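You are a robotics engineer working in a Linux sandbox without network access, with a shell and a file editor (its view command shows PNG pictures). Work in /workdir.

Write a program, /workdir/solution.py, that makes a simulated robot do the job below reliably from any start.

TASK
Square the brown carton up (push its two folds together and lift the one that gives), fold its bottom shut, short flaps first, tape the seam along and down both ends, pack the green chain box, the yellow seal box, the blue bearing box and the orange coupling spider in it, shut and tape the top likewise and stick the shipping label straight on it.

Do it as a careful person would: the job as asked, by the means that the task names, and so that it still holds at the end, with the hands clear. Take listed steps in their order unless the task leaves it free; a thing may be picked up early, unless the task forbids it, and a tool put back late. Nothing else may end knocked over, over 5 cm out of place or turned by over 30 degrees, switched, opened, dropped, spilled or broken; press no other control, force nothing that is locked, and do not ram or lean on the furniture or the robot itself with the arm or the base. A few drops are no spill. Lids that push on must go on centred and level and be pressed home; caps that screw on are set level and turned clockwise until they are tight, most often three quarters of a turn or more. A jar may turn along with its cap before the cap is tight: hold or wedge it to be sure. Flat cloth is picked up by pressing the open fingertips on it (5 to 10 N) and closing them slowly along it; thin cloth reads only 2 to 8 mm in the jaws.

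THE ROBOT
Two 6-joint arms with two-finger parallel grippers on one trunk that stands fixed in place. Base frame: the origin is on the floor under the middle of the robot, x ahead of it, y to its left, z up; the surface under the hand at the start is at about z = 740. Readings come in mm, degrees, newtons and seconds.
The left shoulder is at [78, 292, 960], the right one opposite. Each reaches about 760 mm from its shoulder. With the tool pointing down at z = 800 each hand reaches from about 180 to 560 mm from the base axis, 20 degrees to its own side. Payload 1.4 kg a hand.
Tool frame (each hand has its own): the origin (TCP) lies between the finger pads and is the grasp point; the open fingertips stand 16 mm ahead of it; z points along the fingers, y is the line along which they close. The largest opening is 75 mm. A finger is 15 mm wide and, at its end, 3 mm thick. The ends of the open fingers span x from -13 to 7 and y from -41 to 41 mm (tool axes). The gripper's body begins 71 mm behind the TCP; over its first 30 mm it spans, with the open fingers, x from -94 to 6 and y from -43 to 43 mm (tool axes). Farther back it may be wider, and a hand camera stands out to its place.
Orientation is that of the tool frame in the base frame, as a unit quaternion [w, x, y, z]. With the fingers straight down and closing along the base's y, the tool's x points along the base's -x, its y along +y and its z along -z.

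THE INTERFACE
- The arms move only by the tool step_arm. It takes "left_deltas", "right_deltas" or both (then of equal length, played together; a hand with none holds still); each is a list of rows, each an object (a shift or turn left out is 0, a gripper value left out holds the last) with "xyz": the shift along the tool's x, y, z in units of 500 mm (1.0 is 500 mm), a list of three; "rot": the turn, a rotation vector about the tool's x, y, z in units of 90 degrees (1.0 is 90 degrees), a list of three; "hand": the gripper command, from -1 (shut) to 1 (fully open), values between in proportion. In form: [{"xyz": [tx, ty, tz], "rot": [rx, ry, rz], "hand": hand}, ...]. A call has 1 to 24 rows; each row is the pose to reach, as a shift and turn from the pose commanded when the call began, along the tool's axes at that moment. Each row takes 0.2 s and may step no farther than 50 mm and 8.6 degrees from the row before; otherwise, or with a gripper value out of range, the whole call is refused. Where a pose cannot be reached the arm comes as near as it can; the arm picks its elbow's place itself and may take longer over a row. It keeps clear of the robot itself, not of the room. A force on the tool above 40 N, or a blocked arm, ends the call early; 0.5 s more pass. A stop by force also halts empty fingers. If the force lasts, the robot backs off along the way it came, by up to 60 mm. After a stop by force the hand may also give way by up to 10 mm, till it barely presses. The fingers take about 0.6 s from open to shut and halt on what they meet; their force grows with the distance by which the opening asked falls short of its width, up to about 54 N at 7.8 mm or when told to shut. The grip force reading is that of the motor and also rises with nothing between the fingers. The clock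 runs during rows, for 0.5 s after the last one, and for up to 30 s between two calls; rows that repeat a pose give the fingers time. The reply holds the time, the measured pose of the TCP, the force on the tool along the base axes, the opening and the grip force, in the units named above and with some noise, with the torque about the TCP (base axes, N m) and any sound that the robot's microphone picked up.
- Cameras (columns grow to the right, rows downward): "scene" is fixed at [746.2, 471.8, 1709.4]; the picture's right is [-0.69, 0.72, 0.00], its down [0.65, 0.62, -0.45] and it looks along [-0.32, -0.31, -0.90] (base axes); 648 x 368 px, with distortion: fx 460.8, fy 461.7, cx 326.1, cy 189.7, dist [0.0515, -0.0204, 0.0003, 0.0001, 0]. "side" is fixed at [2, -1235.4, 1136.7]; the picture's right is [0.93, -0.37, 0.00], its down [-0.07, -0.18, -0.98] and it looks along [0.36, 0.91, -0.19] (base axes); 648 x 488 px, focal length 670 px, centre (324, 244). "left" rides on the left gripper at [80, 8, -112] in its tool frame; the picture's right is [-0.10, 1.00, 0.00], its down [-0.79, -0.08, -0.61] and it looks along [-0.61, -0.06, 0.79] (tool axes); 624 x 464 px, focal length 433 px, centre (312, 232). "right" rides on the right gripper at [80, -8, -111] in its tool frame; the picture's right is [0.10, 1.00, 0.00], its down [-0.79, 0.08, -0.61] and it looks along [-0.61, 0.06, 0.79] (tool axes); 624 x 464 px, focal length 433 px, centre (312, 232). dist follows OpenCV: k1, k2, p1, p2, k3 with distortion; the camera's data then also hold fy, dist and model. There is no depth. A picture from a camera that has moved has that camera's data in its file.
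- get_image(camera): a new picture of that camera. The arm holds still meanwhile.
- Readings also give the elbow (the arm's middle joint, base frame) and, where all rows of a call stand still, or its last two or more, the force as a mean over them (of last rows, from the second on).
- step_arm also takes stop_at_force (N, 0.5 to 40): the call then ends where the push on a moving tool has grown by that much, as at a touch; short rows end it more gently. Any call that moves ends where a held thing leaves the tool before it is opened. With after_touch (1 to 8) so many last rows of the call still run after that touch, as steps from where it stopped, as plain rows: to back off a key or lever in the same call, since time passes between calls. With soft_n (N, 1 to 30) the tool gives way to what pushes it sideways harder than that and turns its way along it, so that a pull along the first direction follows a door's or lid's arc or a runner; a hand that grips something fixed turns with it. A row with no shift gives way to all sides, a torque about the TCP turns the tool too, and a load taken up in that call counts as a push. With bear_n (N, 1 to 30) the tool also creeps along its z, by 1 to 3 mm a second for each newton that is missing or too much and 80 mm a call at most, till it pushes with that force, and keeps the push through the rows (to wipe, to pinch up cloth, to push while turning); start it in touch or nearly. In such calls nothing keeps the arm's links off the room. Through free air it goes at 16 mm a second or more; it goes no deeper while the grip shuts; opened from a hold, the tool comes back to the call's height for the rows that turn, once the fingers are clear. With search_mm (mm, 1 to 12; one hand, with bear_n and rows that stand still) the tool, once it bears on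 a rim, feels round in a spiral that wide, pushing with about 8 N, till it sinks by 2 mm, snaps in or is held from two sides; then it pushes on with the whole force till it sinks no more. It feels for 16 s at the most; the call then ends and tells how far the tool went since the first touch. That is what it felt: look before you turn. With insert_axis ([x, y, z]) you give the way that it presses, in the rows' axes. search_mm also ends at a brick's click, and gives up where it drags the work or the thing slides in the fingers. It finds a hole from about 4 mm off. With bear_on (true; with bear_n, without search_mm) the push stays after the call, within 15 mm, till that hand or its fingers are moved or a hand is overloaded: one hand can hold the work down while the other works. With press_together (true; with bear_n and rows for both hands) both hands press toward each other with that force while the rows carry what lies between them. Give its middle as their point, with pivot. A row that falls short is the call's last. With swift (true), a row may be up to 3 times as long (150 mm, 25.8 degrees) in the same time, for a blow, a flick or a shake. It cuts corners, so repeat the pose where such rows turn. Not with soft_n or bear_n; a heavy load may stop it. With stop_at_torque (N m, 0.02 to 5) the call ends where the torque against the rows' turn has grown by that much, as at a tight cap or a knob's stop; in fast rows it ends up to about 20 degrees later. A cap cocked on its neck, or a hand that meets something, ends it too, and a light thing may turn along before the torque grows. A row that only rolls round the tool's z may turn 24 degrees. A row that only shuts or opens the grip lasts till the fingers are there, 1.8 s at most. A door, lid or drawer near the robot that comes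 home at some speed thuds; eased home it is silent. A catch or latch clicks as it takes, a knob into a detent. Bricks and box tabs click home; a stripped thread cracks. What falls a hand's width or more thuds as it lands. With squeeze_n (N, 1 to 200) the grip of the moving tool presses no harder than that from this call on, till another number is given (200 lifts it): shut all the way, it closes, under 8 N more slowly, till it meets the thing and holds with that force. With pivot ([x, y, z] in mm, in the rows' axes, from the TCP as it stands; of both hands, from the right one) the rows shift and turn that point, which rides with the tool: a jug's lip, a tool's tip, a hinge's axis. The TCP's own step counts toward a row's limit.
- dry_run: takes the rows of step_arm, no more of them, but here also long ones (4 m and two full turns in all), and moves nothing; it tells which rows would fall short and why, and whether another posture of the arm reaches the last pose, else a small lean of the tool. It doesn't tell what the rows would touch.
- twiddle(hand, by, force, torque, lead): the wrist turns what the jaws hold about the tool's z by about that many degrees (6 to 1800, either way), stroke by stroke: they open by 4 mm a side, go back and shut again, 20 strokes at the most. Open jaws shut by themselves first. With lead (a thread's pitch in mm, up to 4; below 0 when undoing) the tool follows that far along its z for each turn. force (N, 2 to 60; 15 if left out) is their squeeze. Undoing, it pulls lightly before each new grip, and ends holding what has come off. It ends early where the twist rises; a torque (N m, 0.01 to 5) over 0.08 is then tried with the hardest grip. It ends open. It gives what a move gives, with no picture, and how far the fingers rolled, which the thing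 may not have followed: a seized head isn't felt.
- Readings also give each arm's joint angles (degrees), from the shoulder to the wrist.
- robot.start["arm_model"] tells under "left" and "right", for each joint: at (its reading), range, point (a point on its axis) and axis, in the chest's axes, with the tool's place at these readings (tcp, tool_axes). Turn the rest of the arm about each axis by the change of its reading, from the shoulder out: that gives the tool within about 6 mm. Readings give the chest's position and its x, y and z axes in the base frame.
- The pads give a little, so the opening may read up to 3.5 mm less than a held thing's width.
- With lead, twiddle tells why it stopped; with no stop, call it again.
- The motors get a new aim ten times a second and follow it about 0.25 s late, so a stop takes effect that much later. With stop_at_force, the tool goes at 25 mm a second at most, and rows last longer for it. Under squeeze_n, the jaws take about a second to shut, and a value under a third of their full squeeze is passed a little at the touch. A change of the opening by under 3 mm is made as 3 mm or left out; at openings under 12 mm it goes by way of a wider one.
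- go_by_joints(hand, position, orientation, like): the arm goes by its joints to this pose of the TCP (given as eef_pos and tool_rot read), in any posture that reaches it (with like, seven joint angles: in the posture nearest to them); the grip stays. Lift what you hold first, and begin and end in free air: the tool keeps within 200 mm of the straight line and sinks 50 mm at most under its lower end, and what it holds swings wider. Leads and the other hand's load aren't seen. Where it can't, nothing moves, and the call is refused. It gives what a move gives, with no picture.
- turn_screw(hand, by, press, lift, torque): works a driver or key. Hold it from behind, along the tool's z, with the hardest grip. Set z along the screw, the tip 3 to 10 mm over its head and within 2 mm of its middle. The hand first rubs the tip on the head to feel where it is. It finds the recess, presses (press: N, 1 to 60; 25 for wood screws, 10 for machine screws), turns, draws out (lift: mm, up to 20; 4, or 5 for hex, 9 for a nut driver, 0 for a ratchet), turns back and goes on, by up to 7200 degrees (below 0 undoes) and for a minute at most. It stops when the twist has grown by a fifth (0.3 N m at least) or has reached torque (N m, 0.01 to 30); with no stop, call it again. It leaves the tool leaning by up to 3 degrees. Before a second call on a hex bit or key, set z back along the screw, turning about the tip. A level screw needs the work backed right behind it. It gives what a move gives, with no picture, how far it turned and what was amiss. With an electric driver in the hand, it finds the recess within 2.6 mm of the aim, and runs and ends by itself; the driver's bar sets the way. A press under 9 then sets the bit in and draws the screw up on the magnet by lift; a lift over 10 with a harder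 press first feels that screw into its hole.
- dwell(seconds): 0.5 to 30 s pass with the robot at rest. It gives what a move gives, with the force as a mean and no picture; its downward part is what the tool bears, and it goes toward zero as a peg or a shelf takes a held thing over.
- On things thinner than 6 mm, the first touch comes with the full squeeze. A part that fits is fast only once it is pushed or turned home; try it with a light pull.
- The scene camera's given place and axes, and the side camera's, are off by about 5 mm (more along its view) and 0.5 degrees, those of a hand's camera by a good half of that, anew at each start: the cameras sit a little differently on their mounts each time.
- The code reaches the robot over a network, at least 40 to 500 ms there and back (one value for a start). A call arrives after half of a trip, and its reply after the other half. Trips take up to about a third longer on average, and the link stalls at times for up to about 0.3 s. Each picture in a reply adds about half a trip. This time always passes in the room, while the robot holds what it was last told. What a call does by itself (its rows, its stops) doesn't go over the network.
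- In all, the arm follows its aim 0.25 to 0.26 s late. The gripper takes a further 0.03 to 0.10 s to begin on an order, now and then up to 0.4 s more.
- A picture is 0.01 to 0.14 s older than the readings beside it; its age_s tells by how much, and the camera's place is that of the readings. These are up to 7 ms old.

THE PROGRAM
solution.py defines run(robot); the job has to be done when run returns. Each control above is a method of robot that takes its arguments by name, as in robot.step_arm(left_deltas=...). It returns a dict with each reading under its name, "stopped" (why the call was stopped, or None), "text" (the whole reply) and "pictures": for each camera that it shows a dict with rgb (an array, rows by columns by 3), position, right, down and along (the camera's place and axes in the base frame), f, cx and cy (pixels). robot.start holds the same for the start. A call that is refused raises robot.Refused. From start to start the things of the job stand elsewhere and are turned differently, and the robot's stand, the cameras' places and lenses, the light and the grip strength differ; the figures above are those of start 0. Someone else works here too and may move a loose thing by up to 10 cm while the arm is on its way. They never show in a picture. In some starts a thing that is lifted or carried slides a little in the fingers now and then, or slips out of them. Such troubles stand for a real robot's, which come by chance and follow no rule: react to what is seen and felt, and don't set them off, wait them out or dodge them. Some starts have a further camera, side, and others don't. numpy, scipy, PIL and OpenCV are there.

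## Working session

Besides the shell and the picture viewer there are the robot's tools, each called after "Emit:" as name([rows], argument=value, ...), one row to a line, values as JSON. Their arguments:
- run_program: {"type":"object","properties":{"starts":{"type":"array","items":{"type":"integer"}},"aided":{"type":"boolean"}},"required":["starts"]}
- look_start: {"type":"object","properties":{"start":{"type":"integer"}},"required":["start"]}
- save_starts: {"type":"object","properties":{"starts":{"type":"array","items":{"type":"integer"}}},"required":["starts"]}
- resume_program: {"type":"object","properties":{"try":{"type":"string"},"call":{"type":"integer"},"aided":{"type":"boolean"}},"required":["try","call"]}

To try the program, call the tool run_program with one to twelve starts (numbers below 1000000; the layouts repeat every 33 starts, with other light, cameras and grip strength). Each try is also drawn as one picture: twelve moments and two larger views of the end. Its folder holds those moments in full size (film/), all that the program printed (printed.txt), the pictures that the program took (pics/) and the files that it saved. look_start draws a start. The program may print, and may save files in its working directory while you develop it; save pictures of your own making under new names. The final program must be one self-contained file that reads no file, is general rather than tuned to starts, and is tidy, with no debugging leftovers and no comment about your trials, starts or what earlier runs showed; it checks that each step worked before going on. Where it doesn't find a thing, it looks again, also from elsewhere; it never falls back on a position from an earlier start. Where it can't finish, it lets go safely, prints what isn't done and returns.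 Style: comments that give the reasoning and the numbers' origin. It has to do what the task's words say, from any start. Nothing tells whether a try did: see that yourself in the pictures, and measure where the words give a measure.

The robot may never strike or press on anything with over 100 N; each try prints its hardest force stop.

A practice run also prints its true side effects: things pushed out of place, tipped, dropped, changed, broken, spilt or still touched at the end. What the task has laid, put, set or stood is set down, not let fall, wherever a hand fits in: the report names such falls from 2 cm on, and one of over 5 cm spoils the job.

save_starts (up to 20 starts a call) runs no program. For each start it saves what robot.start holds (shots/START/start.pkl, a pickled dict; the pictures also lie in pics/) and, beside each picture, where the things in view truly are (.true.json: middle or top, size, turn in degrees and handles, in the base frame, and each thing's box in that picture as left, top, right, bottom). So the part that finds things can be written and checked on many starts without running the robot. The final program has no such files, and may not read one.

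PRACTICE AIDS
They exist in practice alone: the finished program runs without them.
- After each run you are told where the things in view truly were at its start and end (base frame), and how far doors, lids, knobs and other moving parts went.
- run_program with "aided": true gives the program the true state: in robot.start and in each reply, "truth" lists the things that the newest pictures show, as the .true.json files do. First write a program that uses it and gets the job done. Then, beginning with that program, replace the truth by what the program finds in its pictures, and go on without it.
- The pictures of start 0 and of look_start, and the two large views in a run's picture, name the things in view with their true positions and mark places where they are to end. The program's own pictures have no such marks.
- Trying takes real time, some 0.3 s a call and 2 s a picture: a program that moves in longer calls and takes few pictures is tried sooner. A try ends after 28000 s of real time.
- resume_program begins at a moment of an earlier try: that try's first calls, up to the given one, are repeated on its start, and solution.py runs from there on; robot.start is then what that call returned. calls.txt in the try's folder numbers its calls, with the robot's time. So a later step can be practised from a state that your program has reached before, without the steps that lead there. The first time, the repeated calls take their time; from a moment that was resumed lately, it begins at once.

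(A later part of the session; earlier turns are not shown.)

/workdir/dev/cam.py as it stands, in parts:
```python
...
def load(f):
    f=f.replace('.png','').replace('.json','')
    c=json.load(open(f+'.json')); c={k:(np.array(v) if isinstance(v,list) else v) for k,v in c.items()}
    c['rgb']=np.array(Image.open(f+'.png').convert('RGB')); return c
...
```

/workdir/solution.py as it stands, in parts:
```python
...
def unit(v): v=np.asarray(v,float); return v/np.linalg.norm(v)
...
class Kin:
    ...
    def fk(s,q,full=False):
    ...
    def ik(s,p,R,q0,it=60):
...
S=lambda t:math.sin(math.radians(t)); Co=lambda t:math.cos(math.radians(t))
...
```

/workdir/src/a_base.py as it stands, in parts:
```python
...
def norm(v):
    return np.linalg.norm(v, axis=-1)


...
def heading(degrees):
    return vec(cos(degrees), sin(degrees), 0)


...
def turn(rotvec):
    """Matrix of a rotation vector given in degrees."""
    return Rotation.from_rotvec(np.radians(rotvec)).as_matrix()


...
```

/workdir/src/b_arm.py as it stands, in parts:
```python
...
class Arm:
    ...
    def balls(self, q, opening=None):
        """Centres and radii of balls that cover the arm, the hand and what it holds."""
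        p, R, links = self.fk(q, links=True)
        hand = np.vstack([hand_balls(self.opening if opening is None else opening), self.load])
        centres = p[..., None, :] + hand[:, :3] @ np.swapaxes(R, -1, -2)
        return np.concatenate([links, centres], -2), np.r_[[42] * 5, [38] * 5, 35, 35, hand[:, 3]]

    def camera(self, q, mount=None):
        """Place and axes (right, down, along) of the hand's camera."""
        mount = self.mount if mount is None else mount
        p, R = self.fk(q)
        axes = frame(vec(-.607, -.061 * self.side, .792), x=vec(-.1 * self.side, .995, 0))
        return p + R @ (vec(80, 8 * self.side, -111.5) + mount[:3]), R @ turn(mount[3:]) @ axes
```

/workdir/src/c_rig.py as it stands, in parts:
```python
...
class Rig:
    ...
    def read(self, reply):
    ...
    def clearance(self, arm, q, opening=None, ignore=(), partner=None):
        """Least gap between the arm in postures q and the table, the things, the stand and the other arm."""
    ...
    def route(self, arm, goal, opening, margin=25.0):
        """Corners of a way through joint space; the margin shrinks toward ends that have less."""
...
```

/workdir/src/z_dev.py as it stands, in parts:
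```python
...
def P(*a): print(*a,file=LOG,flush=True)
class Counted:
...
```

```bash
cd /workdir && cat src/a_base.py src/b_arm.py src/c_rig.py src/z_dev.py; ls dev src
```

```text
"""Erect a flat carton, tape its bottom, pack it, tape its top and label it.

Lengths are in mm, angles in degrees, forces in N, all in the robot's base frame.
"""
import math

import cv2
import numpy as np
from scipy.optimize import least_squares
from scipy.spatial.transform import Rotation

X, Y, Z = np.eye(3)
TABLE = 740.0


class Trouble(Exception):
    """A step did not work and could not be made to."""


# ------------------------------------------------------------------ geometry

def vec(*numbers):
    return np.array(numbers, float)


def unit(v):
    v = np.asarray(v, float)
    return v / np.linalg.norm(v, axis=-1, keepdims=True)


def norm(v):
    return np.linalg.norm(v, axis=-1)


def sin(degrees):
    return np.sin(np.radians(degrees))


def cos(degrees):
    return np.cos(np.radians(degrees))


def wrap(degrees, period=360):
    return (degrees + period / 2) % period - period / 2


def heading(degrees):
    return vec(cos(degrees), sin(degrees), 0)


def bearing(v):
    return math.degrees(math.atan2(v[1], v[0]))


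def turn(rotvec):
    """Matrix of a rotation vector given in degrees."""
    return Rotation.from_rotvec(np.radians(rotvec)).as_matrix()


def rotvec(R):
    return np.degrees(Rotation.from_matrix(R).as_rotvec())


def frame(z, x=None, y=None):
    """Axes (as columns) with this z and with x or y as near to the given one as can be."""
    z = unit(z)
    if x is None:
        x = np.cross(y, z)
    x = unit(x - z * (x @ z))
    return np.column_stack([x, np.cross(z, x), z])


class Box:
    """An obstacle: middle, half sizes and turn about the vertical."""

    def __init__(self, middle, half, yaw=0.0):
        self.middle, self.half, self.R = vec(*middle), vec(*half), turn(Z * yaw)

    def distance(self, points):
        d = np.abs((points - self.middle) @ self.R) - self.half
        return norm(np.maximum(d, 0)) + np.minimum(d.max(-1), 0)


# ---------------------------------------------------------------------- arms

# Link lengths and joint ranges as robot.start["arm_model"] gives them (its third joint is fixed).
UPPER_ARM, FOREARM, FOREARM_BEND = 264.0, math.hypot(245, 60), math.degrees(math.atan2(60, 245))
RANGE = vec([-148, 173], [-88, 118], [2, 175], [-88, 88], [2, 178], [-118, 118])
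JOINTS = [0, 1, 3, 4, 5, 6]
# N m per radian that each joint gives way, from the lag of the readings under known loads.
STIFFNESS = vec(270, 220, 220, 12.3, 12.3, 11)
FINGERTIP = vec(1, 0, 16)


def hand_balls(opening):
    """Balls (x, y, z, radius; tool frame) that cover the fingers, the gripper's body and its camera."""
    w = opening / 2
    fingers = [(x, side * (w + y), z, r) for side in (-1, 1)
               for x, y, z, r in ((0, 2, 8, 8), (-8, 5, -14, 16), (-22, 8, -42, 26), (-62, 8, -54, 24))]
    return vec(*fingers, (-22, 0, -88, 40), (-66, 0, -88, 40), (-44, 0, -135, 33),
               (20, 0, -124, 13), (48, 0, -120, 13), (82, 0, -114, 24))


class Arm:
    """One arm's kinematics and state. Joint angles are the true ones: reading plus offset."""

    def __init__(self, name):
        self.name = name
        self.side = 1 if name == 'left' else -1
        self.base = vec(60, 300 * self.side, 960)
        self.offset = np.zeros(6)
        self.mount = np.zeros(6)
        self.load = np.zeros((0, 4))
        self.reading = self.aim = self.force = None
        self.opening = 75.0

    @property
    def q(self):
        return self.reading + self.offset

    @property
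    def pose(self):
        return self.fk(self.q)

    @property
    def tip(self):
        p, R = self.pose
        return p + R @ FINGERTIP

    def fk(self, q, links=False):
        """TCP and tool axes for any number of postures; with links, also balls that cover the arm."""
        q = np.moveaxis(np.asarray(q, float), -1, 0)[..., None]
        azimuth, yaw, roll = -self.side * q[0], -self.side * (90 - q[4]), -self.side * q[5]
        out, across = cos(azimuth) * X + sin(azimuth) * Y, cos(azimuth) * Y - sin(azimuth) * X

        def lean(angle):
            return sin(angle) * out + cos(angle) * Z

        shoulder = self.base + 20 * out
        elbow = shoulder + UPPER_ARM * lean(q[1])
        pitch_joint = elbow + FOREARM * lean(q[1] + q[2] - FOREARM_BEND)
        ahead, under = lean(q[1] + q[2] + q[3]), lean(q[1] + q[2] + q[3] + 90)
        wrist = pitch_joint + 74 * ahead
        z = cos(yaw) * ahead + sin(yaw) * across
        x = cos(roll) * under + sin(roll) * np.cross(z, under)
        p, R = wrist + 166.3 * z + 44 * x, np.stack([x, np.cross(z, x), z], -1)
        if not links:
            return p, R
        knee = elbow + 60 * lean(q[1] + q[2] - 90)
        balls = [shoulder + (elbow - shoulder) * t for t in (0, .25, .5, .75, 1)]
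        balls += [knee + (pitch_joint - knee) * t for t in (0, .25, .5, .75, 1)] + [wrist, wrist - 45 * under]
        return p, R, np.stack(balls, -2)

    def ik(self, p, R):
        """Posture for a pose, and how many degrees it has to spare (below 0: out of reach)."""
        x, y, z = R[..., 0], R[..., 1], R[..., 2]
        w = p - 166.3 * z - 44 * x - self.base
        azimuth = np.arctan2(w[..., 1], w[..., 0])
        c, s = np.cos(azimuth), np.sin(azimuth)
        yaw = np.arcsin(np.clip(z[..., 1] * c - z[..., 0] * s, -1, 1))
        dip = np.arctan2(-z[..., 2], z[..., 0] * c + z[..., 1] * s)
        under = -np.stack([c * np.sin(dip), s * np.sin(dip), np.cos(dip)], -1)
        roll = np.arctan2(-(under * y).sum(-1), (under * x).sum(-1))
        a, b = norm(w[..., :2]) - 20 - 74 * np.cos(dip), w[..., 2] + 74 * np.sin(dip)
        span = np.hypot(a, b)
        bend = np.arccos(np.clip((span ** 2 - UPPER_ARM ** 2 - FOREARM ** 2) / (2 * UPPER_ARM * FOREARM), -1, 1))
        lift = np.arctan2(a, b) - np.arctan2(FOREARM * np.sin(bend), UPPER_ARM + FOREARM * np.cos(bend))
        elbow = bend + math.radians(FOREARM_BEND)
        q = np.degrees(np.stack([-self.side * azimuth, lift, elbow, dip - lift - elbow + np.pi / 2,
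                                 np.pi / 2 + self.side * yaw, -self.side * roll], -1))
        spare = np.minimum(q - RANGE[:, 0], RANGE[:, 1] - q).min(-1)
        return q, np.minimum(spare, UPPER_ARM + FOREARM - span)

    def give(self, q, point, force):
        """How far the joints give way when the hand pushes with this force at this point."""
        p, R = self.fk(q + np.vstack([np.zeros(6), np.eye(6) * 0.01]))
        moved = p + R @ (R[0].T @ (point - p[0]))
        lever = (moved[1:] - moved[0]) / math.radians(0.01) / 1000
        return np.degrees(lever @ force / STIFFNESS)

    def balls(self, q, opening=None):
        """Centres and radii of balls that cover the arm, the hand and what it holds."""
        p, R, links = self.fk(q, links=True)
        hand = np.vstack([hand_balls(self.opening if opening is None else opening), self.load])
        centres = p[..., None, :] + hand[:, :3] @ np.swapaxes(R, -1, -2)
        return np.concatenate([links, centres], -2), np.r_[[42] * 5, [38] * 5, 35, 35, hand[:, 3]]

    def camera(self, q, mount=None):
        """Place and axes (right, down, along) of the hand's camera."""
        mount = self.mount if mount is None else mount
        p, R = self.fk(q)
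        axes = frame(vec(-.607, -.061 * self.side, .792), x=vec(-.1 * self.side, .995, 0))
        return p + R @ (vec(80, 8 * self.side, -111.5) + mount[:3]), R @ turn(mount[3:]) @ axes


# -------------------------------------------------------------------- motion

class Aim:
    """Where a hand is to be, its opening, and the forces that it is to exert there as (point, force)."""

    def __init__(self, p, R, opening=None, pushes=()):
        self.p, self.R, self.opening, self.pushes = p, R, opening, list(pushes)


def at_tip(tip, R, opening=None, force=None):
    return Aim(tip - R @ FINGERTIP, R, opening, [] if force is None else [(tip, force)])


class Rig:
    """Both arms: their readings, straight moves, and planned moves that keep clear of things."""

    # The plate and the mast of the robot's own stand.
    STAND = [Box((0, 0, 800), (135, 400, 100)), Box((-110, 0, 1200), (60, 60, 400))]

    def __init__(self, robot):
        self.robot = robot
        self.left, self.right = self.arms = Arm('left'), Arm('right')
        self.things = {}
        self.heard = []
        self.random = np.random.default_rng(0)
        self.read(robot.start)
        self.resync(self.arms)

    def other(self, arm):
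        return self.right if arm is self.left else self.left

    def read(self, reply):
        self.reply = reply
        for arm in self.arms:
            arm.reading = vec(*reply[arm.name + '_joint angles'])[JOINTS]
            w, x, y, z = reply[arm.name + '_tool_rot']
            arm.read_pose = vec(*reply[arm.name + '_eef_pos']), Rotation.from_quat([x, y, z, w]).as_matrix()
            arm.force = vec(*reply[arm.name + '_force'])
            arm.opening = reply[arm.name + '_grip_width']
        if reply.get('heard'):
            self.heard.append(str(reply['heard']))
        return reply

    def resync(self, arms):
        for arm in arms:
            arm.aim = arm.read_pose

    def command(self, arm, aim):
        """The pose to ask for, so that the soft arm truly gets to the aim and pushes as told."""
        q, spare = arm.ik(aim.p, aim.R)
        if spare < -12:
            raise Trouble(f'the {arm.name} hand cannot reach {np.round(aim.p)}')
        give = sum((arm.give(q, point, force) for point, force in aim.pushes), np.zeros(6))
        return arm.fk(np.clip(q + give - arm.offset, RANGE[:, 0] + 1, RANGE[:, 1] - 1)) + (aim.opening,)

    def move(self, aims, step=25.0, hold=0, **options):
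        """Straight moves through each hand's aims, in step with each other. True if nothing stopped them."""
        aims = {arm: way if isinstance(way, list) else [way] for arm, way in aims.items()}
        return self.play({arm: [self.command(arm, aim) for aim in way] for arm, way in aims.items()},
                         step, hold, **options)

    def play(self, poses, step=25.0, hold=0, **options):
        """Cut commanded poses into rows of `step` mm at most (8 degrees per 40 mm) and send them."""
        rows, last = {arm: [] for arm in poses}, {arm: arm.aim for arm in poses}
        for stage in zip(*poses.values()):
            legs = {arm: (*last[arm], p - last[arm][0], rotvec(last[arm][1].T @ R), opening)
                    for arm, (p, R, opening) in zip(poses, stage)}
            count = max(1, *(math.ceil(max(norm(leg[2]) / step, norm(leg[3]) / min(8, step / 2)))
                             for leg in legs.values()))
            for arm, (p, R, shift, spin, opening) in legs.items():
                rows[arm] += [(p + shift * k / count, R @ turn(spin * k / count), opening)
                              for k in range(1, count + 1)]
                last[arm] = rows[arm][-1][:2]
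        for way in rows.values():
            way += way[-1:] * hold
        for first in range(0, len(next(iter(rows.values()))), 24):
            deltas = {}
            for arm, way in rows.items():
                p0, R0 = arm.aim
                deltas[arm.name + '_deltas'] = [
                    {'xyz': ((p - p0) @ R0 / 500).tolist(), 'rot': (rotvec(R0.T @ R) / 90).tolist(),
                     **({} if opening is None else {'hand': float(np.clip(opening / 37.5 - 1, -1, 1))})}
                    for p, R, opening in way[first:first + 24]]
                arm.aim = way[first:first + 24][-1][:2]
            reply = self.read(self.robot.step_arm(**deltas, **options))
            short = [arm for arm in rows if any(key.startswith(arm.name + ' hand out of reach') for key in reply)]
            if reply['stopped'] or short:
                # After a stop the robot takes both hands' measured poses as the commanded ones.
                self.resync(self.arms if reply['stopped'] else short)
                return False
        return True

    def grip(self, arm, opening, **options):
        return self.play({arm: [(*arm.aim, opening)]}, hold=3, **options)

    def shift(self, shifts, step=25.0, **options):
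        """Move hands by so much from where they are commanded."""
        return self.play({arm: [(arm.aim[0] + d, arm.aim[1], None)] for arm, d in shifts.items()}, step, **options)

    def relax(self, *arms):
        """Take the push out of hands that press on something, leaving them where they are."""
        self.play({arm: [(*arm.read_pose, None)] for arm in arms}, step=15)

    def wait(self, seconds):
        self.read(self.robot.dwell(seconds=seconds))

    def clearance(self, arm, q, opening=None, ignore=(), partner=None):
        """Least gap between the arm in postures q and the table, the things, the stand and the other arm."""
        centres, radii = arm.balls(q, opening)
        gap = (centres[..., 2] - TABLE - radii).min(-1)
        for box in self.STAND + [box for name, box in self.things.items() if name not in ignore]:
            gap = np.minimum(gap, (box.distance(centres[..., 2:, :]) - radii[2:]).min(-1))
        other = self.other(arm)
        theirs, their_radii = other.balls(other.q if partner is None else partner)
        squared = ((centres ** 2).sum(-1)[..., None] + (theirs ** 2).sum(-1)[..., None, :]
                   - 2 * centres @ np.swapaxes(theirs, -1, -2))
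        gap = np.minimum(gap, (np.sqrt(np.maximum(squared, 0)) - radii[:, None] - their_radii).min((-1, -2)))
        own = norm(centres[..., 12:, None, :] - centres[..., None, :4, :]) - radii[12:, None] - radii[:4]
        return np.minimum(gap, own.min((-1, -2)))

    def route(self, arm, goal, opening, margin=25.0):
        """Corners of a way through joint space; the margin shrinks toward ends that have less."""
        start = arm.q
        ends = self.clearance(arm, np.array([start, goal]), opening)
        t = np.linspace(0, 1, 14)[:, None]

        def free(corners):
            q = corners[:, :-1, None] + t * np.diff(corners, axis=1)[:, :, None]
            q = q.reshape(len(corners), -1, 6)
            p = arm.fk(q)[0]
            need = np.minimum(margin, np.minimum(ends[0] - 3 + 0.15 * norm(p - p[:, :1]),
                                                 ends[1] - 3 + 0.15 * norm(p - p[:, -1:])))
            return (self.clearance(arm, q, opening) >= need).all(1)

        if free(np.array([[start, (start + goal) / 2, goal]]))[0]:
            return [goal]
        for spread, count in ((10, 1), (20, 1), (15, 2), (30, 1), (25, 2), (40, 2), (25, 3), (40, 3)):
            share = np.linspace(0, 1, count + 2)[:, None]
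            corners = np.repeat((start + share * (goal - start))[None], 150, 0)
            noise = self.random.normal(0, spread, (150, 1, 6)) + self.random.normal(0, spread / 2, (150, count, 6))
            corners[:, 1:-1] = np.clip(corners[:, 1:-1] + noise, RANGE[:, 0] + 8, RANGE[:, 1] - 8)
            corners[:, 1:-1, 2] = np.minimum(corners[:, 1:-1, 2], 165)
            corners[:, 1:-1, 2] = np.maximum(corners[:, 1:-1, 2], 30)
            good = corners[free(corners)]
            if len(good):
                return list(good[np.abs(np.diff(good, axis=1)).max(-1).sum(-1).argmin()][1:])
        return None

    def go(self, arm, goal, opening=None, step=42.0):
        """Bring a hand through free air to an aim or a posture."""
        if isinstance(goal, Aim):
            opening, final = goal.opening, self.command(arm, goal)
            goal = arm.ik(goal.p, goal.R)[0]
        else:
            final = arm.fk(goal - arm.offset) + (opening,)
        for _ in range(3):
            corners = self.route(arm, goal, max(arm.opening, opening or 0))
            if corners is None:
                raise Trouble(f'no free way for the {arm.name} arm')
            poses, q = [], arm.q
            for corner in corners:
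                p, R = arm.fk(np.linspace(q, corner, 20))
                length = max(norm(np.diff(p, axis=0)).sum() / step,
                             norm(rotvec(np.swapaxes(R[:-1], 1, 2) @ R[1:])).sum() / 7)
                for posture in np.linspace(q, corner, math.ceil(length * 1.1) + 1)[1:]:
                    poses.append(arm.fk(posture - arm.offset) + (opening,))
                q = corner
            if self.play({arm: poses[:-1] + [final]}, step=48):
                return
        raise Trouble(f'the {arm.name} arm was stopped on its way')


import pickle,os
np.set_printoptions(precision=1,suppress=True,linewidth=200)
LOG=open('log.txt','w')
def P(*a): print(*a,file=LOG,flush=True)
class Counted:
    def __init__(s,r,n=0): s._r=r; s.n=n; s.start=r.start; s.Refused=r.Refused; s.truth={t['name']:t for t in r.start.get('truth',[])}; s.fresh=dict(s.truth); s.shots=[]
    def __getattr__(s,k):
        f=getattr(s._r,k)
        def g(**a):
            s.n+=1; r=f(**a); T={t['name']:t for t in r.get('truth',[])}
            if k!='get_image' and 'left_eef_pos' in r:
                ex={k_[:40]:v for k_,v in r.items() if not k_.startswith(('left_','right_','chest','left joints','right joints','hardest','stops so')) and k_ not in('time_s','text','pictures','truth','stopped')}
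                with open('trace.txt','a') as f_: print(s.n,round(r['time_s']),k[:4],*[f"{h[0].upper()}{np.round(r[h+'_eef_pos']).astype(int)} F{np.round(r[h+'_force']).astype(int)} g{r[h+'_grip_width']:.0f}" for h in('left','right')],r.get('stopped') or '',ex or '',file=f_)
                if r.get('stopped') or ex: P(' !',s.n,(r.get('stopped') or '')[:90],str(ex or '')[:160])
            if k=='get_image':
                with open('shots.pkl','ab') as f_: pickle.dump((s.n,a['camera'],{k_:v for k_,v in r.items() if k_!='text'}),f_)
            s.truth.update(T); s.fresh=dict(s.fresh,**T) if k=='get_image' else T
            return r
        return g
dev:
aik.py
b.sh
cam.py
e1.py
e10.py
e11.py
e12.py
e13.py
e2.py
e3.py
e4.py
e5.py
e6.py
e7.py
e8.py
e9.py
fitk.py
k.py
lg.sh
lib0.py
lib1.py
lib2.py
mont.py
t_fk.py

src:
a_base.py
b_arm.py
c_rig.py
z_dev.py
```

```bash
cd /workdir && cat dev/mont.py dev/lg.sh dev/b.sh; ls shots/1 shots/1/pics; cat shots/1/pics/000_scene.true.json | head -c 2500; python dev/mont.py 2 1 shots/1/pics/000_scene.png shots/1/pics/000_left.png shots/1/pics/000_right.png shots/3/pics/000_scene.png
```

```text
import sys,glob
from PIL import Image,ImageDraw
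# usage: mont.py cols scale files...
cols=int(sys.argv[1]); sc=float(sys.argv[2]); fs=sys.argv[3:]
ims=[]
for f in fs:
    crop=None
    if '@' in f: f,c=f.split('@'); crop=[int(x) for x in c.split(',')]
    for g in sorted(glob.glob(f)):
        im=Image.open(g).convert('RGB')
        if crop: im=im.crop(crop)
        im=im.resize((int(im.width*sc),int(im.height*sc)),Image.LANCZOS)
        ImageDraw.Draw(im).text((3,3),g.split('/')[-1][:-4],fill=(255,255,0)); ims.append(im)
w=max(i.width for i in ims);h=max(i.height for i in ims)
M=Image.new('RGB',(w*min(cols,len(ims)),h*((len(ims)+cols-1)//cols)))
for j,i in enumerate(ims): M.paste(i,(w*(j%cols),h*(j//cols)))
M.save('/tmp/m.png'); print(M.size)
#!/bin/bash
d=$(ls -d /workdir/runs/* | tail -1); echo $d; cat $d/log.txt | sed 's/ey\[[^]]*\] exz[^ ]* //' ; tail -5 $d/printed.txt 2>/dev/null
#!/bin/bash
cd /workdir; cat dev/lib0.py dev/aik.py dev/lib1.py dev/lib2.py "$@" > solution.py; python3 -m py_compile solution.py
shots/1:
pics
start.pkl

shots/1/pics:
000_left.json
000_left.png
000_left.true.json
000_right.json
000_right.png
000_right.true.json
000_scene.json
000_scene.png
000_scene.true.json
000_side.json
000_side.png
000_side.true.json
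{"time_s": 0.0, "things": [{"name": "brown carton", "centre": [352.0, 144.0, 742.0], "size": [210.0, 101.0, 4.0], "yaw": -84.0, "tilt": 0, "foot_top_z": [740.0, 743.0], "box": [292, 195, 369, 232]}, {"name": "green chain box", "centre": [525.0, 297.0, 752.0], "size": [100.0, 50.0, 24.0], "yaw": -163.0, "tilt": 0, "foot_top_z": [740.0, 764.0], "box": [292, 255, 336, 309]}, {"name": "brown carton inside", "top": [307.0, 140.0, 818.0], "size": [198.0, 138.0], "yaw": -84.0}, {"name": "yellow seal box", "centre": [315.0, 507.0, 755.0], "size": [88.0, 48.0, 30.0], "yaw": 119.0, "tilt": 0, "foot_top_z": [740.0, 770.0], "box": [432, 262, 480, 300]}, {"name": "blue bearing box", "centre": [373.0, 340.0, 750.0], "size": [55.0, 55.0, 20.0], "yaw": 1.0, "tilt": 0, "foot_top_z": [740.0, 760.0], "box": [359, 231, 395, 266]}, {"name": "orange coupling spider", "centre": [498.0, 421.0, 749.0], "size": [54.0, 52.0, 18.0], "yaw": 128.0, "tilt": 0, "foot_top_z": [740.0, 758.0], "box": [353, 300, 380, 328]}, {"name": "shipping label", "centre": [388.0, -412.0, 815.0], "size": [76.0, 114.0, 0.0], "yaw": -95.0, "tilt": 0, "foot_top_z": [814.0, 816.0], "box": [141, 49, 192, 83]}, {"name": "brown carton back bottom flap", "centre": [278.0, -14.0, 751.0], "handles": [[251.0, -50.0, 751.0]], "moves": "turns", "axis": [0.1, -1.0, 0.0], "pivot": [316.0, -10.0, 751.0], "now": 0.0, "shut_open": [90.0, 0.0], "box": [260, 111, 338, 167]}, {"name": "brown carton right bottom flap", "centre": [285.0, -43.0, 744.0], "handles": [[253.0, -22.0, 744.0]], "moves": "turns", "axis": [-0.1, 0.99, -0.03], "pivot": [323.0, -40.0, 744.0], "now": -0.0, "shut_open": [90.0, 0.0]}, {"name": "brown carton back wall", "centre": [366.0, -5.0, 751.0], "moves": "turns", "axis": [-1.0, -0.1, 0.0], "pivot": [376.0, -110.0, 749.0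], "now": 178.0, "shut_open": [90.0, 0.0], "box": [231, 127, 321, 195]}, {"name": "brown carton front bottom flap", "centre": [263.0, 136.0, 742.0], "handles": [[230.0, 166.0, 742.0]], "moves": "turns", "axis": [-0.1, 1.0, 0.0], "pivot": [301.0, 139.0, 742.0], "now": 0.0, "shut_open": [90.0, 0.0], "box": [320, 151, 385, 201]}, {"name": "brown carton right wall", "centre": [369.0, -35.0, 744.0], "moves": "turns", "axis": [-1.0, -0.1, 0.0], "pivot": [362.0, 40.0, 743.0], "now": 2.0, "shut_open": [90.0, 0.0]}, {"name": "brown carton left bottom flap", "centre": [264.0, 166.0, 748.0], "handles": [[237.0, 139.0, 749.0]], "moves": "turns", "axis": [0.1, -0.99, 0.03], "pivot": [302.0, 170.0, 74(1296, 928)
```

View /tmp/m.png

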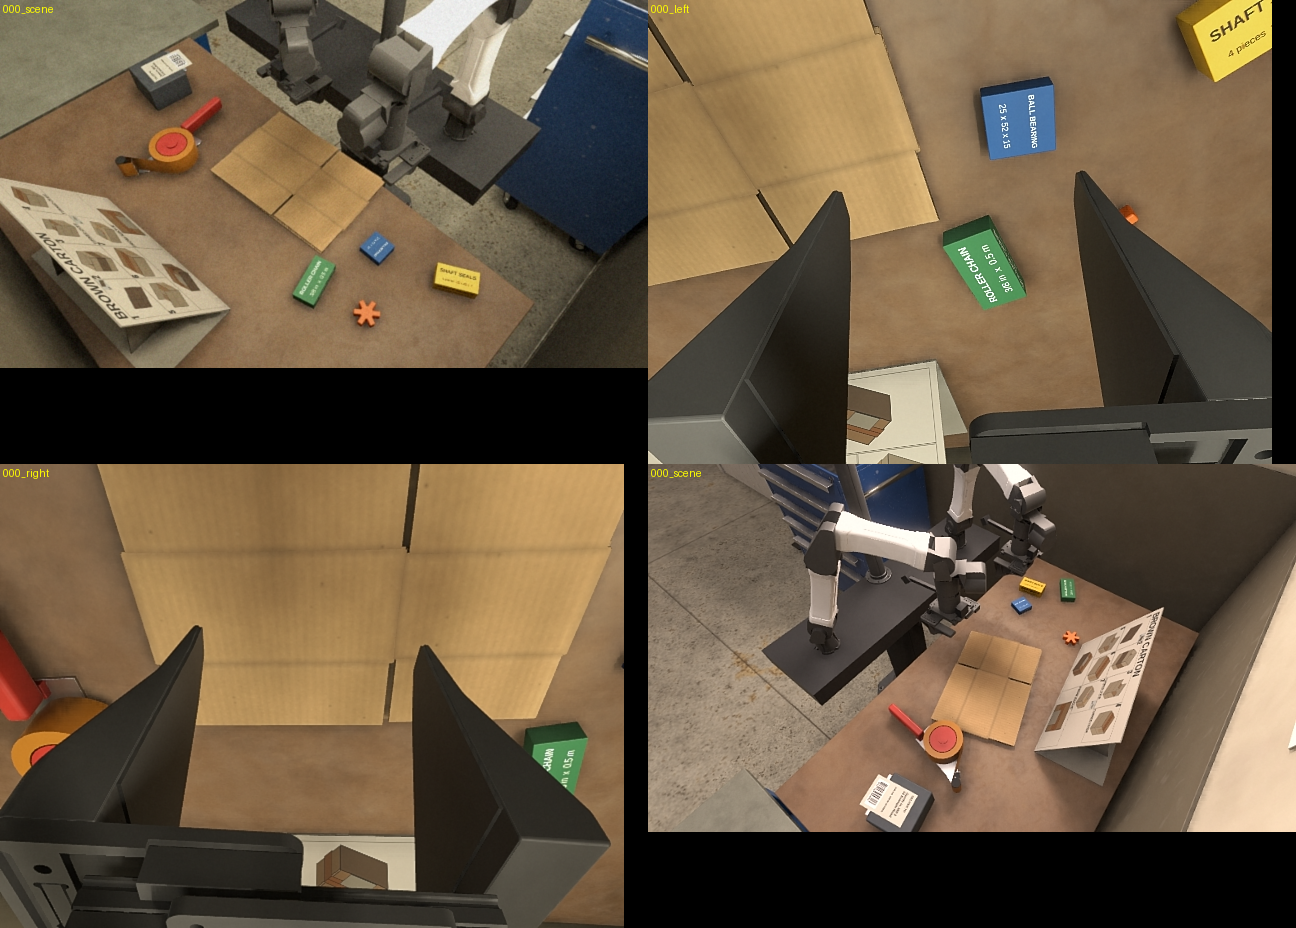

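```bash
cd /workdir && cat > dev/build.sh <<'EOF'
#!/bin/bash
# dev/build.sh [dev file]  -> solution.py ; without argument builds the final program
cd /workdir
if [ -n "$1" ]; then cat src/[a-y]_*.py src/z_dev.py "$@" > solution.py; else cat src/[a-y]_*.py > solution.py; fi
python3 -m py_compile solution.py
EOF
chmod +x dev/build.sh
cat > src/d_eyes.py <<'EOF'
# ------------------------------------------------------------------ pictures

WIDTH, HEIGHT, FOCAL = 624, 464, 433.0
CENTRE = vec(311.5, 231.5)
# What the left hand's own open fingers and body hide in its picture; the right hand's is the mirror image.
OWN_HAND = [[(195, 183), (208, 200), (206, 440), (0, 464), (10, 380), (150, 235)],
            [(424, 163), (416, 175), (440, 372), (624, 372), (624, 330), (520, 245)],
            [(318, 380), (624, 365), (624, 464), (206, 464), (206, 440), (318, 432)]]


def open_view(arm):
    hidden = np.zeros((HEIGHT, WIDTH), np.uint8)
    for corners in OWN_HAND:
        cv2.fillPoly(hidden, [np.int32(corners)], 1)
    return cv2.dilate(hidden, np.ones((25, 25), np.uint8))[:, ::arm.side] == 0


def project(camera, points):
    """Pixels and depths of points for one camera or a stack of cameras."""
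    place, axes = camera
    v = (points - place[..., None, :]) @ axes
    return CENTRE + FOCAL * v[..., :2] / np.maximum(v[..., 2:], 1), v[..., 2]


def lookup(mask, pixels):
    """A mask's values at pixels; False outside the picture."""
    u, v = np.round(np.moveaxis(pixels, -1, 0)).astype(int)
    inside = (u >= 0) & (u < WIDTH) & (v >= 0) & (v < HEIGHT)
    return inside & mask[np.clip(v, 0, HEIGHT - 1), np.clip(u, 0, WIDTH - 1)]


def behind_balls(eye, points, centres, radii):
    """Which points are hidden from the eye (or eyes) by any of the balls."""
    sight = points - eye[..., None, :]
    to_ball = centres - eye[..., None, :]
    along = unit(sight) @ np.swapaxes(to_ball, -1, -2)
    miss = (to_ball ** 2).sum(-1)[..., None, :] - along ** 2
    return ((miss < radii ** 2) & (along > 0) & (along < norm(sight)[..., None])).any(-1)


def viewpoints(rig, arm, points, distance, lowest, side=None, count=4000):
    """Postures from which the hand's camera sees the points, with the share of them that each shows."""
    random, middle = rig.random, points.mean(0)
    up = random.uniform(lowest, 90, count)
    round_ = random.uniform(-180, 180, count) if side is None else random.normal(side, 20, count)
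    back = np.column_stack([cos(up) * cos(round_), cos(up) * sin(round_), sin(up)])
    right = unit(np.cross(back, random.normal(size=(count, 3))))
    # The free part of the picture is its upper half, so the camera aims 12 degrees under the middle.
    axes = np.stack([right, np.cross(right, back), -back], -1) @ turn(X * -12)
    place, own_axes = arm.camera(arm.q)
    p, R = arm.pose
    tool = axes @ own_axes.T @ R
    eye = middle + back * random.uniform(*distance, (count, 1))
    q, spare = arm.ik(eye - tool @ (R.T @ (place - p)), tool)
    q = q[spare > 8][:500]
    q = q[rig.clearance(arm, q, 75) > 30]
    cameras = arm.camera(q)
    other = rig.other(arm)
    seen = lookup(open_view(arm), project(cameras, points)[0]) & ~behind_balls(cameras[0], points, *other.balls(other.q))
    return q, seen.mean(1)
EOF
cat > dev/s1.py <<'EOF'
def run(robot):
    r=Counted(robot); rig=Rig(r); T=r.truth
    c=T['brown carton']; yaw=c['yaw']; mid=vec(*c['centre'])+75*heading(yaw)
    pts=np.array([mid+heading(yaw)*a+heading(yaw+90)*b for a in(-180,-90,0,90,180) for b in(-125,-50,50,125)])
    rig.things['low']=Box((500,0,770),(400,700,50)); 
    edge=[t for t in T]; P(edge)
    rig.things['card']=Box((850,100,900),(230,300,160))
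    for arm in rig.arms:
        rig.go(rig.other(arm),vec(-20,-20,75,70,90,0),75)
        q,s=viewpoints(rig,arm,pts,(270,450),35,count=12000)
        P(arm.name,len(q),(s>0.6).sum())
        q=q[s>0.6][:22]
        while len(q):
            i=np.abs(q-arm.q).max(1).argmin()
            try: rig.go(arm,q[i],75)
            except Trouble as e: P(e)
            rig.read(r.get_image(camera=arm.name)); P(r.n,q[i],arm.q-q[i],rig.reply['time_s'])
            q=np.delete(q,i,0)
EOF
dev/build.sh dev/s1.py && python3 - <<'EOF'
import pickle,sys,numpy as np,time,os
os.chdir('/tmp')
sys.path.insert(0,'/workdir')
import solution as S
st=pickle.load(open('/workdir/shots/1/start.pkl','rb'))
class R: start=st
rig=S.Rig(R)
print(rig.left.q,rig.right.q)
for arm in rig.arms: print(np.round(arm.fk(S.vec(-20,-20,75,70,90,0))[0]), arm.fk(S.vec(-20,-20,75,70,90,0))[1][:,2], rig.clearance(arm,S.vec(-20,-20,75,70,90,0)[None]))
mid=S.vec(360,70,742)
pts=np.array([mid+S.heading(-84)*a+S.heading(6)*b for a in(-180,-90,0,90,180) for b in(-125,-50,50,125)])
t=time.time(); q,s=S.viewpoints(rig,rig.left,pts,(270,450),35,count=12000); print(time.time()-t,len(q),np.sort(s)[::-10]); print(np.round(q[s>0.6][:22]))
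print(rig.route(rig.right,S.vec(-20,-20,75,70,90,0),75))
EOF
```

```text
[  0.5   2.5 102.6  74.8  90.1   0.1] [51.8 32.6 68.  79.2 90.3 51.7]
[ 311.  392. 1224.] [ 0.8  0.3 -0.6] [124.7]
[ 311. -392. 1224.] [ 0.8 -0.3 -0.6] [124.7]
0.03552532196044922 115 [0.8 0.8 0.7 0.7 0.7 0.7 0.6 0.6 0.6 0.5 0.5 0.4]
[[   9.  -14.  123.   61.   64.   24.]
 [  10.   27.   87.   78.   61.   37.]
 [  11.    8.  108.   62.   68.  -40.]
 [ -28.   32.  106.   76.   32.  108.]
 [ -14.   16.  129.   49.   39.    8.]
 [   4.   -6.  129.   45.   63.  -83.]
 [  -7.   20.  124.   46.   42.   -9.]
 [  -0.   11.  117.   56.   49.   57.]
 [  12.  -52.  160.   33.   73. -101.]
 [ -11.  -15.  146.   41.   40.   70.]
 [  12.   -4.  116.   59.   74.  -63.]
 [  49.  -45.  141.   57.   95.   44.]
 [   0.  -21.  149.   34.   50.   71.]
 [  95.  -36.  147.   56.  142.  -86.]
 [  10.    6.  125.   40.   61.  -22.]
 [   3.   33.   93.   69.   55.  -49.]
 [   2.   18.   92.   76.   67.  -78.]
 [   1.  -46.  148.   56.   57.   35.]
 [  10.    5.  102.   67.   73.  -87.]
 [  11.  -34.  142.   43.   74. -104.]
 [   7.    1.  125.   46.   56.   74.]
 [ -12.   21.  105.   77.   46.   18.]]
[array([-20., -20.,  75.,  70.,  90.,   0.])]
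```

```bash
cd /workdir && sed -i 's/count=12000/count=40000/' dev/s1.py && dev/build.sh dev/s1.py
```

```text
(no output)
```

Emit:
run_program(starts=[1,6,14], aided=true)

```text
start 1: the program crashed; ended at 6 s after 3 calls; force stops 0; side effects: none; picture: runs/033_start1/film.png
truly, at the start (base frame, mm): brown carton middle [352.0, 144.0, 742.0], turned -84.0 degrees; green chain box middle [525.0, 297.0, 752.0], turned -163.0 degrees; brown carton inside top [307.0, 140.0, 818.0], turned -84.0 degrees; yellow seal box middle [315.0, 507.0, 755.0], turned 119.0 degrees; blue bearing box middle [373.0, 340.0, 750.0], turned 1.0 degrees; orange coupling spider middle [498.0, 421.0, 749.0], turned 128.0 degrees; shipping label middle [388.0, -412.0, 815.0], turned -95.0 degrees; brown carton back bottom flap middle [278.0, -14.0, 751.0], turned to 0.0 degrees (shut 90.0, open 0.0); brown carton right bottom flap middle [285.0, -43.0, 744.0], turned to -0.0 degrees (shut 90.0, open 0.0); brown carton back wall middle [366.0, -5.0, 751.0], turned to 178.0 degrees (shut 90.0, open 0.0); brown carton front bottom flap middle [263.0, 136.0, 742.0], turned to 0.0 degrees (shut 90.0, open 0.0); brown carton right wall middle [369.0, -35.0, 744.0], turned to 2.0 degrees (shut 90.0, open 0.0); brown carton left bottom flap middle [264.0, 166.0, 748.0], turned to 0.0 degrees (shut 90.0, open 0.0); brown carton left wall middle [349.0, 174.0, 748.0], turned to 2.0 degrees (shut 90.0, open 0.0); brown carton back top flap middle [455.0, 4.0, 751.0], turned to 0.0 degrees (shut 90.0, open 0.0); brown carton right top flap middle [454.0, -27.0, 744.0], turned to -0.0 degrees (shut 90.0, open 0.0)
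truly, at the end (base frame, mm): brown carton middle [352.0, 144.0, 742.0], turned -84.0 degrees; green chain box middle [525.0, 297.0, 752.0], turned -163.0 degrees; brown carton inside top [307.0, 140.0, 818.0], turned -84.0 degrees; yellow seal box middle [315.0, 507.0, 755.0], turned 119.0 degrees; blue bearing box middle [373.0, 340.0, 750.0], turned 1.0 degrees; orange coupling spider middle [498.0, 421.0, 749.0], turned 128.0 degrees; shipping label middle [388.0, -412.0, 815.0], turned -95.0 degrees; brown carton left wall middle [349.0, 174.0, 748.0], turned to 2.0 degrees (shut 90.0, open 0.0); brown carton left bottom flap middle [264.0, 166.0, 748.0], turned to 0.0 degrees (shut 90.0, open 0.0); brown carton front bottom flap middle [263.0, 136.0, 742.0], turned to 0.0 degrees (shut 90.0, open 0.0); brown carton left top flap middle [433.0, 182.0, 748.0], turned to 0.0 degrees (shut 90.0, open 0.0); brown carton front top flap middle [440.0, 153.0, 742.0], turned to 0.0 degrees (shut 90.0, open 0.0); brown carton back wall middle [366.0, -5.0, 751.0], turned to 178.0 degrees (shut 90.0, open 0.0); brown carton back bottom flap middle [278.0, -14.0, 751.0], turned to 0.0 degrees (shut 90.0, open 0.0); brown carton back top flap middle [455.0, 4.0, 751.0], turned to 0.0 degrees (shut 90.0, open 0.0); brown carton right wall middle [369.0, -35.0, 744.0], turned to 2.0 degrees (shut 90.0, open 0.0)
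truly, parts that move: brown carton back bottom flap turns from 90 (shut) to 0 (open) degrees: 0 at the start, 0 to 0 on the way, 0 at the end; brown carton right bottom flap turns from 90 (shut) to 0 (open) degrees: -0 at the start, -0 to -0 on the way, -0 at the end; brown carton back wall turns from 90 (shut) to 0 (open) degrees: 178 at the start, 178 to 178 on the way, 178 at the end; brown carton front bottom flap turns from 90 (shut) to 0 (open) degrees: 0 at the start, 0 to 0 on the way, 0 at the end; brown carton right wall turns from 90 (shut) to 0 (open) degrees: 2 at the start, 2 to 2 on the way, 2 at the end; brown carton left bottom flap turns from 90 (shut) to 0 (open) degrees: 0 at the start, 0 to 0 on the way, 0 at the end; brown carton left wall turns from 90 (shut) to 0 (open) degrees: 2 at the start, 2 to 2 on the way, 2 at the end; brown carton back top flap turns from 90 (shut) to 0 (open) degrees: 0 at the start, 0 to 0 on the way, 0 at the end
Traceback (most recent call last):
  File "solution.py", line 463, in run
    rig.read(r.get_image(camera=arm.name)); P(r.n,q[i],arm.q-q[i],rig.reply['time_s'])
    ~~~~~~~~^^^^^^^^^^^^^^^^^^^^^^^^^^^^^^
  File "solution.py", line 230, in read
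    arm.reading = vec(*reply[arm.name + '_joint angles'])[JOINTS]
                       ~~~~~^^^^^^^^^^^^^^^^^^^^^^^^^^^^
KeyError: 'left_joint angles'

start 6: the program crashed; ended at 6 s after 3 calls; force stops 0; side effects: none; picture: runs/033_start6/film.png
truly, at the start (base frame, mm): brown carton middle [449.0, 0.0, 742.0], turned -79.0 degrees; green chain box middle [682.0, 382.0, 752.0], turned 78.0 degrees; brown carton inside top [405.0, -8.0, 818.0], turned -79.0 degrees; yellow seal box middle [484.0, 348.0, 755.0], turned 56.0 degrees; blue bearing box middle [550.0, 192.0, 750.0], turned 45.0 degrees; orange coupling spider middle [705.0, 32.0, 749.0], turned -58.0 degrees; shipping label middle [562.0, -485.0, 815.0], turned -84.0 degrees; brown carton front bottom flap middle [362.0, -17.0, 742.0], turned to 0.0 degrees (shut 90.0, open 0.0); brown carton left bottom flap middle [360.0, 14.0, 748.0], turned to 0.0 degrees (shut 90.0, open 0.0); brown carton back bottom flap middle [390.0, -164.0, 751.0], turned to 0.0 degrees (shut 90.0, open 0.0); brown carton right bottom flap middle [400.0, -193.0, 744.0], turned to -0.0 degrees (shut 90.0, open 0.0); brown carton left wall middle [443.0, 30.0, 748.0], turned to 2.0 degrees (shut 90.0, open 0.0); brown carton back wall middle [477.0, -147.0, 751.0], turned to 178.0 degrees (shut 90.0, open 0.0); brown carton right wall middle [483.0, -177.0, 744.0], turned to 2.0 degrees (shut 90.0, open 0.0); brown carton left top flap middle [527.0, 46.0, 748.0], turned to 0.0 degrees (shut 90.0, open 0.0); brown carton front top flap middle [536.0, 17.0, 742.0], turned to 0.0 degrees (shut 90.0, open 0.0)
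truly, at the end (base frame, mm): brown carton middle [449.0, 0.0, 742.0], turned -79.0 degrees; green chain box middle [682.0, 382.0, 752.0], turned 78.0 degrees; brown carton inside top [405.0, -8.0, 818.0], turned -79.0 degrees; yellow seal box middle [484.0, 348.0, 755.0], turned 56.0 degrees; blue bearing box middle [550.0, 192.0, 750.0], turned 45.0 degrees; orange coupling spider middle [705.0, 32.0, 749.0], turned -58.0 degrees; shipping label middle [562.0, -485.0, 815.0], turned -84.0 degrees; brown carton left bottom flap middle [360.0, 14.0, 748.0], turned to 0.0 degrees (shut 90.0, open 0.0); brown carton left wall middle [443.0, 30.0, 748.0], turned to 2.0 degrees (shut 90.0, open 0.0); brown carton front bottom flap middle [362.0, -17.0, 742.0], turned to 0.0 degrees (shut 90.0, open 0.0); brown carton left top flap middle [527.0, 46.0, 748.0], turned to 0.0 degrees (shut 90.0, open 0.0); brown carton front top flap middle [536.0, 17.0, 742.0], turned to 0.0 degrees (shut 90.0, open 0.0); brown carton back bottom flap middle [390.0, -164.0, 751.0], turned to 0.0 degrees (shut 90.0, open 0.0); brown carton back wall middle [477.0, -147.0, 751.0], turned to 178.0 degrees (shut 90.0, open 0.0); brown carton back top flap middle [565.0, -130.0, 751.0], turned to 0.0 degrees (shut 90.0, open 0.0); brown carton right bottom flap middle [400.0, -193.0, 744.0], turned to -0.0 degrees (shut 90.0, open 0.0)
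truly, parts that move: brown carton front bottom flap turns from 90 (shut) to 0 (open) degrees: 0 at the start, 0 to 0 on the way, 0 at the end; brown carton left bottom flap turns from 90 (shut) to 0 (open) degrees: 0 at the start, 0 to 0 on the way, 0 at the end; brown carton back bottom flap turns from 90 (shut) to 0 (open) degrees: 0 at the start, 0 to 0 on the way, 0 at the end; brown carton right bottom flap turns from 90 (shut) to 0 (open) degrees: -0 at the start, -0 to -0 on the way, -0 at the end; brown carton left wall turns from 90 (shut) to 0 (open) degrees: 2 at the start, 2 to 2 on the way, 2 at the end; brown carton back wall turns from 90 (shut) to 0 (open) degrees: 178 at the start, 178 to 178 on the way, 178 at the end; brown carton right wall turns from 90 (shut) to 0 (open) degrees: 2 at the start, 2 to 2 on the way, 2 at the end; brown carton left top flap turns from 90 (shut) to 0 (open) degrees: 0 at the start, 0 to 0 on the way, 0 at the end
Traceback (most recent call last):
  File "solution.py", line 463, in run
    rig.read(r.get_image(camera=arm.name)); P(r.n,q[i],arm.q-q[i],rig.reply['time_s'])
    ~~~~~~~~^^^^^^^^^^^^^^^^^^^^^^^^^^^^^^
  File "solution.py", line 230, in read
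    arm.reading = vec(*reply[arm.name + '_joint angles'])[JOINTS]
                       ~~~~~^^^^^^^^^^^^^^^^^^^^^^^^^^^^
KeyError: 'left_joint angles'

start 14: the program crashed; ended at 5 s after 3 calls; force stops 0; side effects: none; picture: runs/033_start14/film.png
truly, at the start (base frame, mm): brown carton middle [383.0, 74.0, 742.0], turned -96.0 degrees; green chain box middle [461.0, 294.0, 752.0], turned 130.0 degrees; brown carton inside top [339.0, 79.0, 818.0], turned -96.0 degrees; yellow seal box middle [358.0, 343.0, 755.0], turned 77.0 degrees; blue bearing box middle [296.0, 240.0, 750.0], turned -126.0 degrees; orange coupling spider middle [626.0, 272.0, 749.0], turned 144.0 degrees; shipping label middle [546.0, -427.0, 815.0], turned -88.0 degrees; brown carton back bottom flap middle [278.0, -65.0, 751.0], turned to 0.0 degrees (shut 90.0, open 0.0); brown carton right bottom flap middle [278.0, -95.0, 744.0], turned to -0.0 degrees (shut 90.0, open 0.0); brown carton back wall middle [366.0, -75.0, 751.0], turned to 178.0 degrees (shut 90.0, open 0.0); brown carton right wall middle [363.0, -105.0, 744.0], turned to 2.0 degrees (shut 90.0, open 0.0); brown carton front bottom flap middle [295.0, 84.0, 742.0], turned to 0.0 degrees (shut 90.0, open 0.0); brown carton left bottom flap middle [302.0, 114.0, 748.0], turned to 0.0 degrees (shut 90.0, open 0.0); brown carton left wall middle [386.0, 104.0, 748.0], turned to 2.0 degrees (shut 90.0, open 0.0); brown carton back top flap middle [454.0, -85.0, 751.0], turned to 0.0 degrees (shut 90.0, open 0.0); brown carton right top flap middle [447.0, -114.0, 744.0], turned to -0.0 degrees (shut 90.0, open 0.0)
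truly, at the end (base frame, mm): green chain box middle [461.0, 294.0, 752.0], turned 130.0 degrees; brown carton inside top [339.0, 79.0, 818.0], turned -96.0 degrees; yellow seal box middle [358.0, 343.0, 755.0], turned 77.0 degrees; blue bearing box middle [296.0, 240.0, 750.0], turned -126.0 degrees; orange coupling spider middle [626.0, 272.0, 749.0], turned 144.0 degrees; shipping label middle [546.0, -427.0, 815.0], turned -88.0 degrees; brown carton left bottom flap middle [302.0, 114.0, 748.0], turned to 0.0 degrees (shut 90.0, open 0.0); brown carton front bottom flap middle [295.0, 84.0, 742.0], turned to 0.0 degrees (shut 90.0, open 0.0); brown carton left wall middle [386.0, 104.0, 748.0], turned to 2.0 degrees (shut 90.0, open 0.0); brown carton left top flap middle [471.0, 95.0, 748.0], turned to 0.0 degrees (shut 90.0, open 0.0); brown carton front top flap middle [471.0, 64.0, 742.0], turned to 0.0 degrees (shut 90.0, open 0.0); brown carton back bottom flap middle [278.0, -65.0, 751.0], turned to 0.0 degrees (shut 90.0, open 0.0); brown carton back wall middle [366.0, -75.0, 751.0], turned to 178.0 degrees (shut 90.0, open 0.0); brown carton right bottom flap middle [278.0, -95.0, 744.0], turned to -0.0 degrees (shut 90.0, open 0.0); brown carton right wall middle [363.0, -105.0, 744.0], turned to 2.0 degrees (shut 90.0, open 0.0); brown carton back top flap middle [454.0, -85.0, 751.0], turned to 0.0 degrees (shut 90.0, open 0.0)
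truly, parts that move: brown carton back bottom flap turns from 90 (shut) to 0 (open) degrees: 0 at the start, 0 to 0 on the way, 0 at the end; brown carton right bottom flap turns from 90 (shut) to 0 (open) degrees: -0 at the start, -0 to -0 on the way, -0 at the end; brown carton back wall turns from 90 (shut) to 0 (open) degrees: 178 at the start, 178 to 178 on the way, 178 at the end; brown carton right wall turns from 90 (shut) to 0 (open) degrees: 2 at the start, 2 to 2 on the way, 2 at the end; brown carton front bottom flap turns from 90 (shut) to 0 (open) degrees: 0 at the start, 0 to 0 on the way, 0 at the end; brown carton left bottom flap turns from 90 (shut) to 0 (open) degrees: 0 at the start, 0 to 0 on the way, 0 at the end; brown carton left wall turns from 90 (shut) to 0 (open) degrees: 2 at the start, 2 to 2 on the way, 2 at the end; brown carton back top flap turns from 90 (shut) to 0 (open) degrees: 0 at the start, 0 to 0 on the way, 0 at the end
Traceback (most recent call last):
  File "solution.py", line 463, in run
    rig.read(r.get_image(camera=arm.name)); P(r.n,q[i],arm.q-q[i],rig.reply['time_s'])
    ~~~~~~~~^^^^^^^^^^^^^^^^^^^^^^^^^^^^^^
  File "solution.py", line 230, in read
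    arm.reading = vec(*reply[arm.name + '_joint angles'])[JOINTS]
                       ~~~~~^^^^^^^^^^^^^^^^^^^^^^^^^^^^
KeyError: 'left_joint angles'
```

```bash
cd /workdir && sed -i "s/rig.read(r.get_image(camera=arm.name)); P(r.n,q\[i\],arm.q-q\[i\],rig.reply\['time_s'\])/im=r.get_image(camera=arm.name); pc=im['pictures'][arm.name]; P(r.n,q[i],arm.q-q[i],rig.reply['time_s'],vec(*pc['position'])-arm.camera(arm.q)[0],list(im),list(pc)); pickle.dump((r.n,arm.name,arm.q,q[i]),open('q.pkl','ab'))/" dev/s1.py && dev/build.sh dev/s1.py
```

```text
(no output)
```

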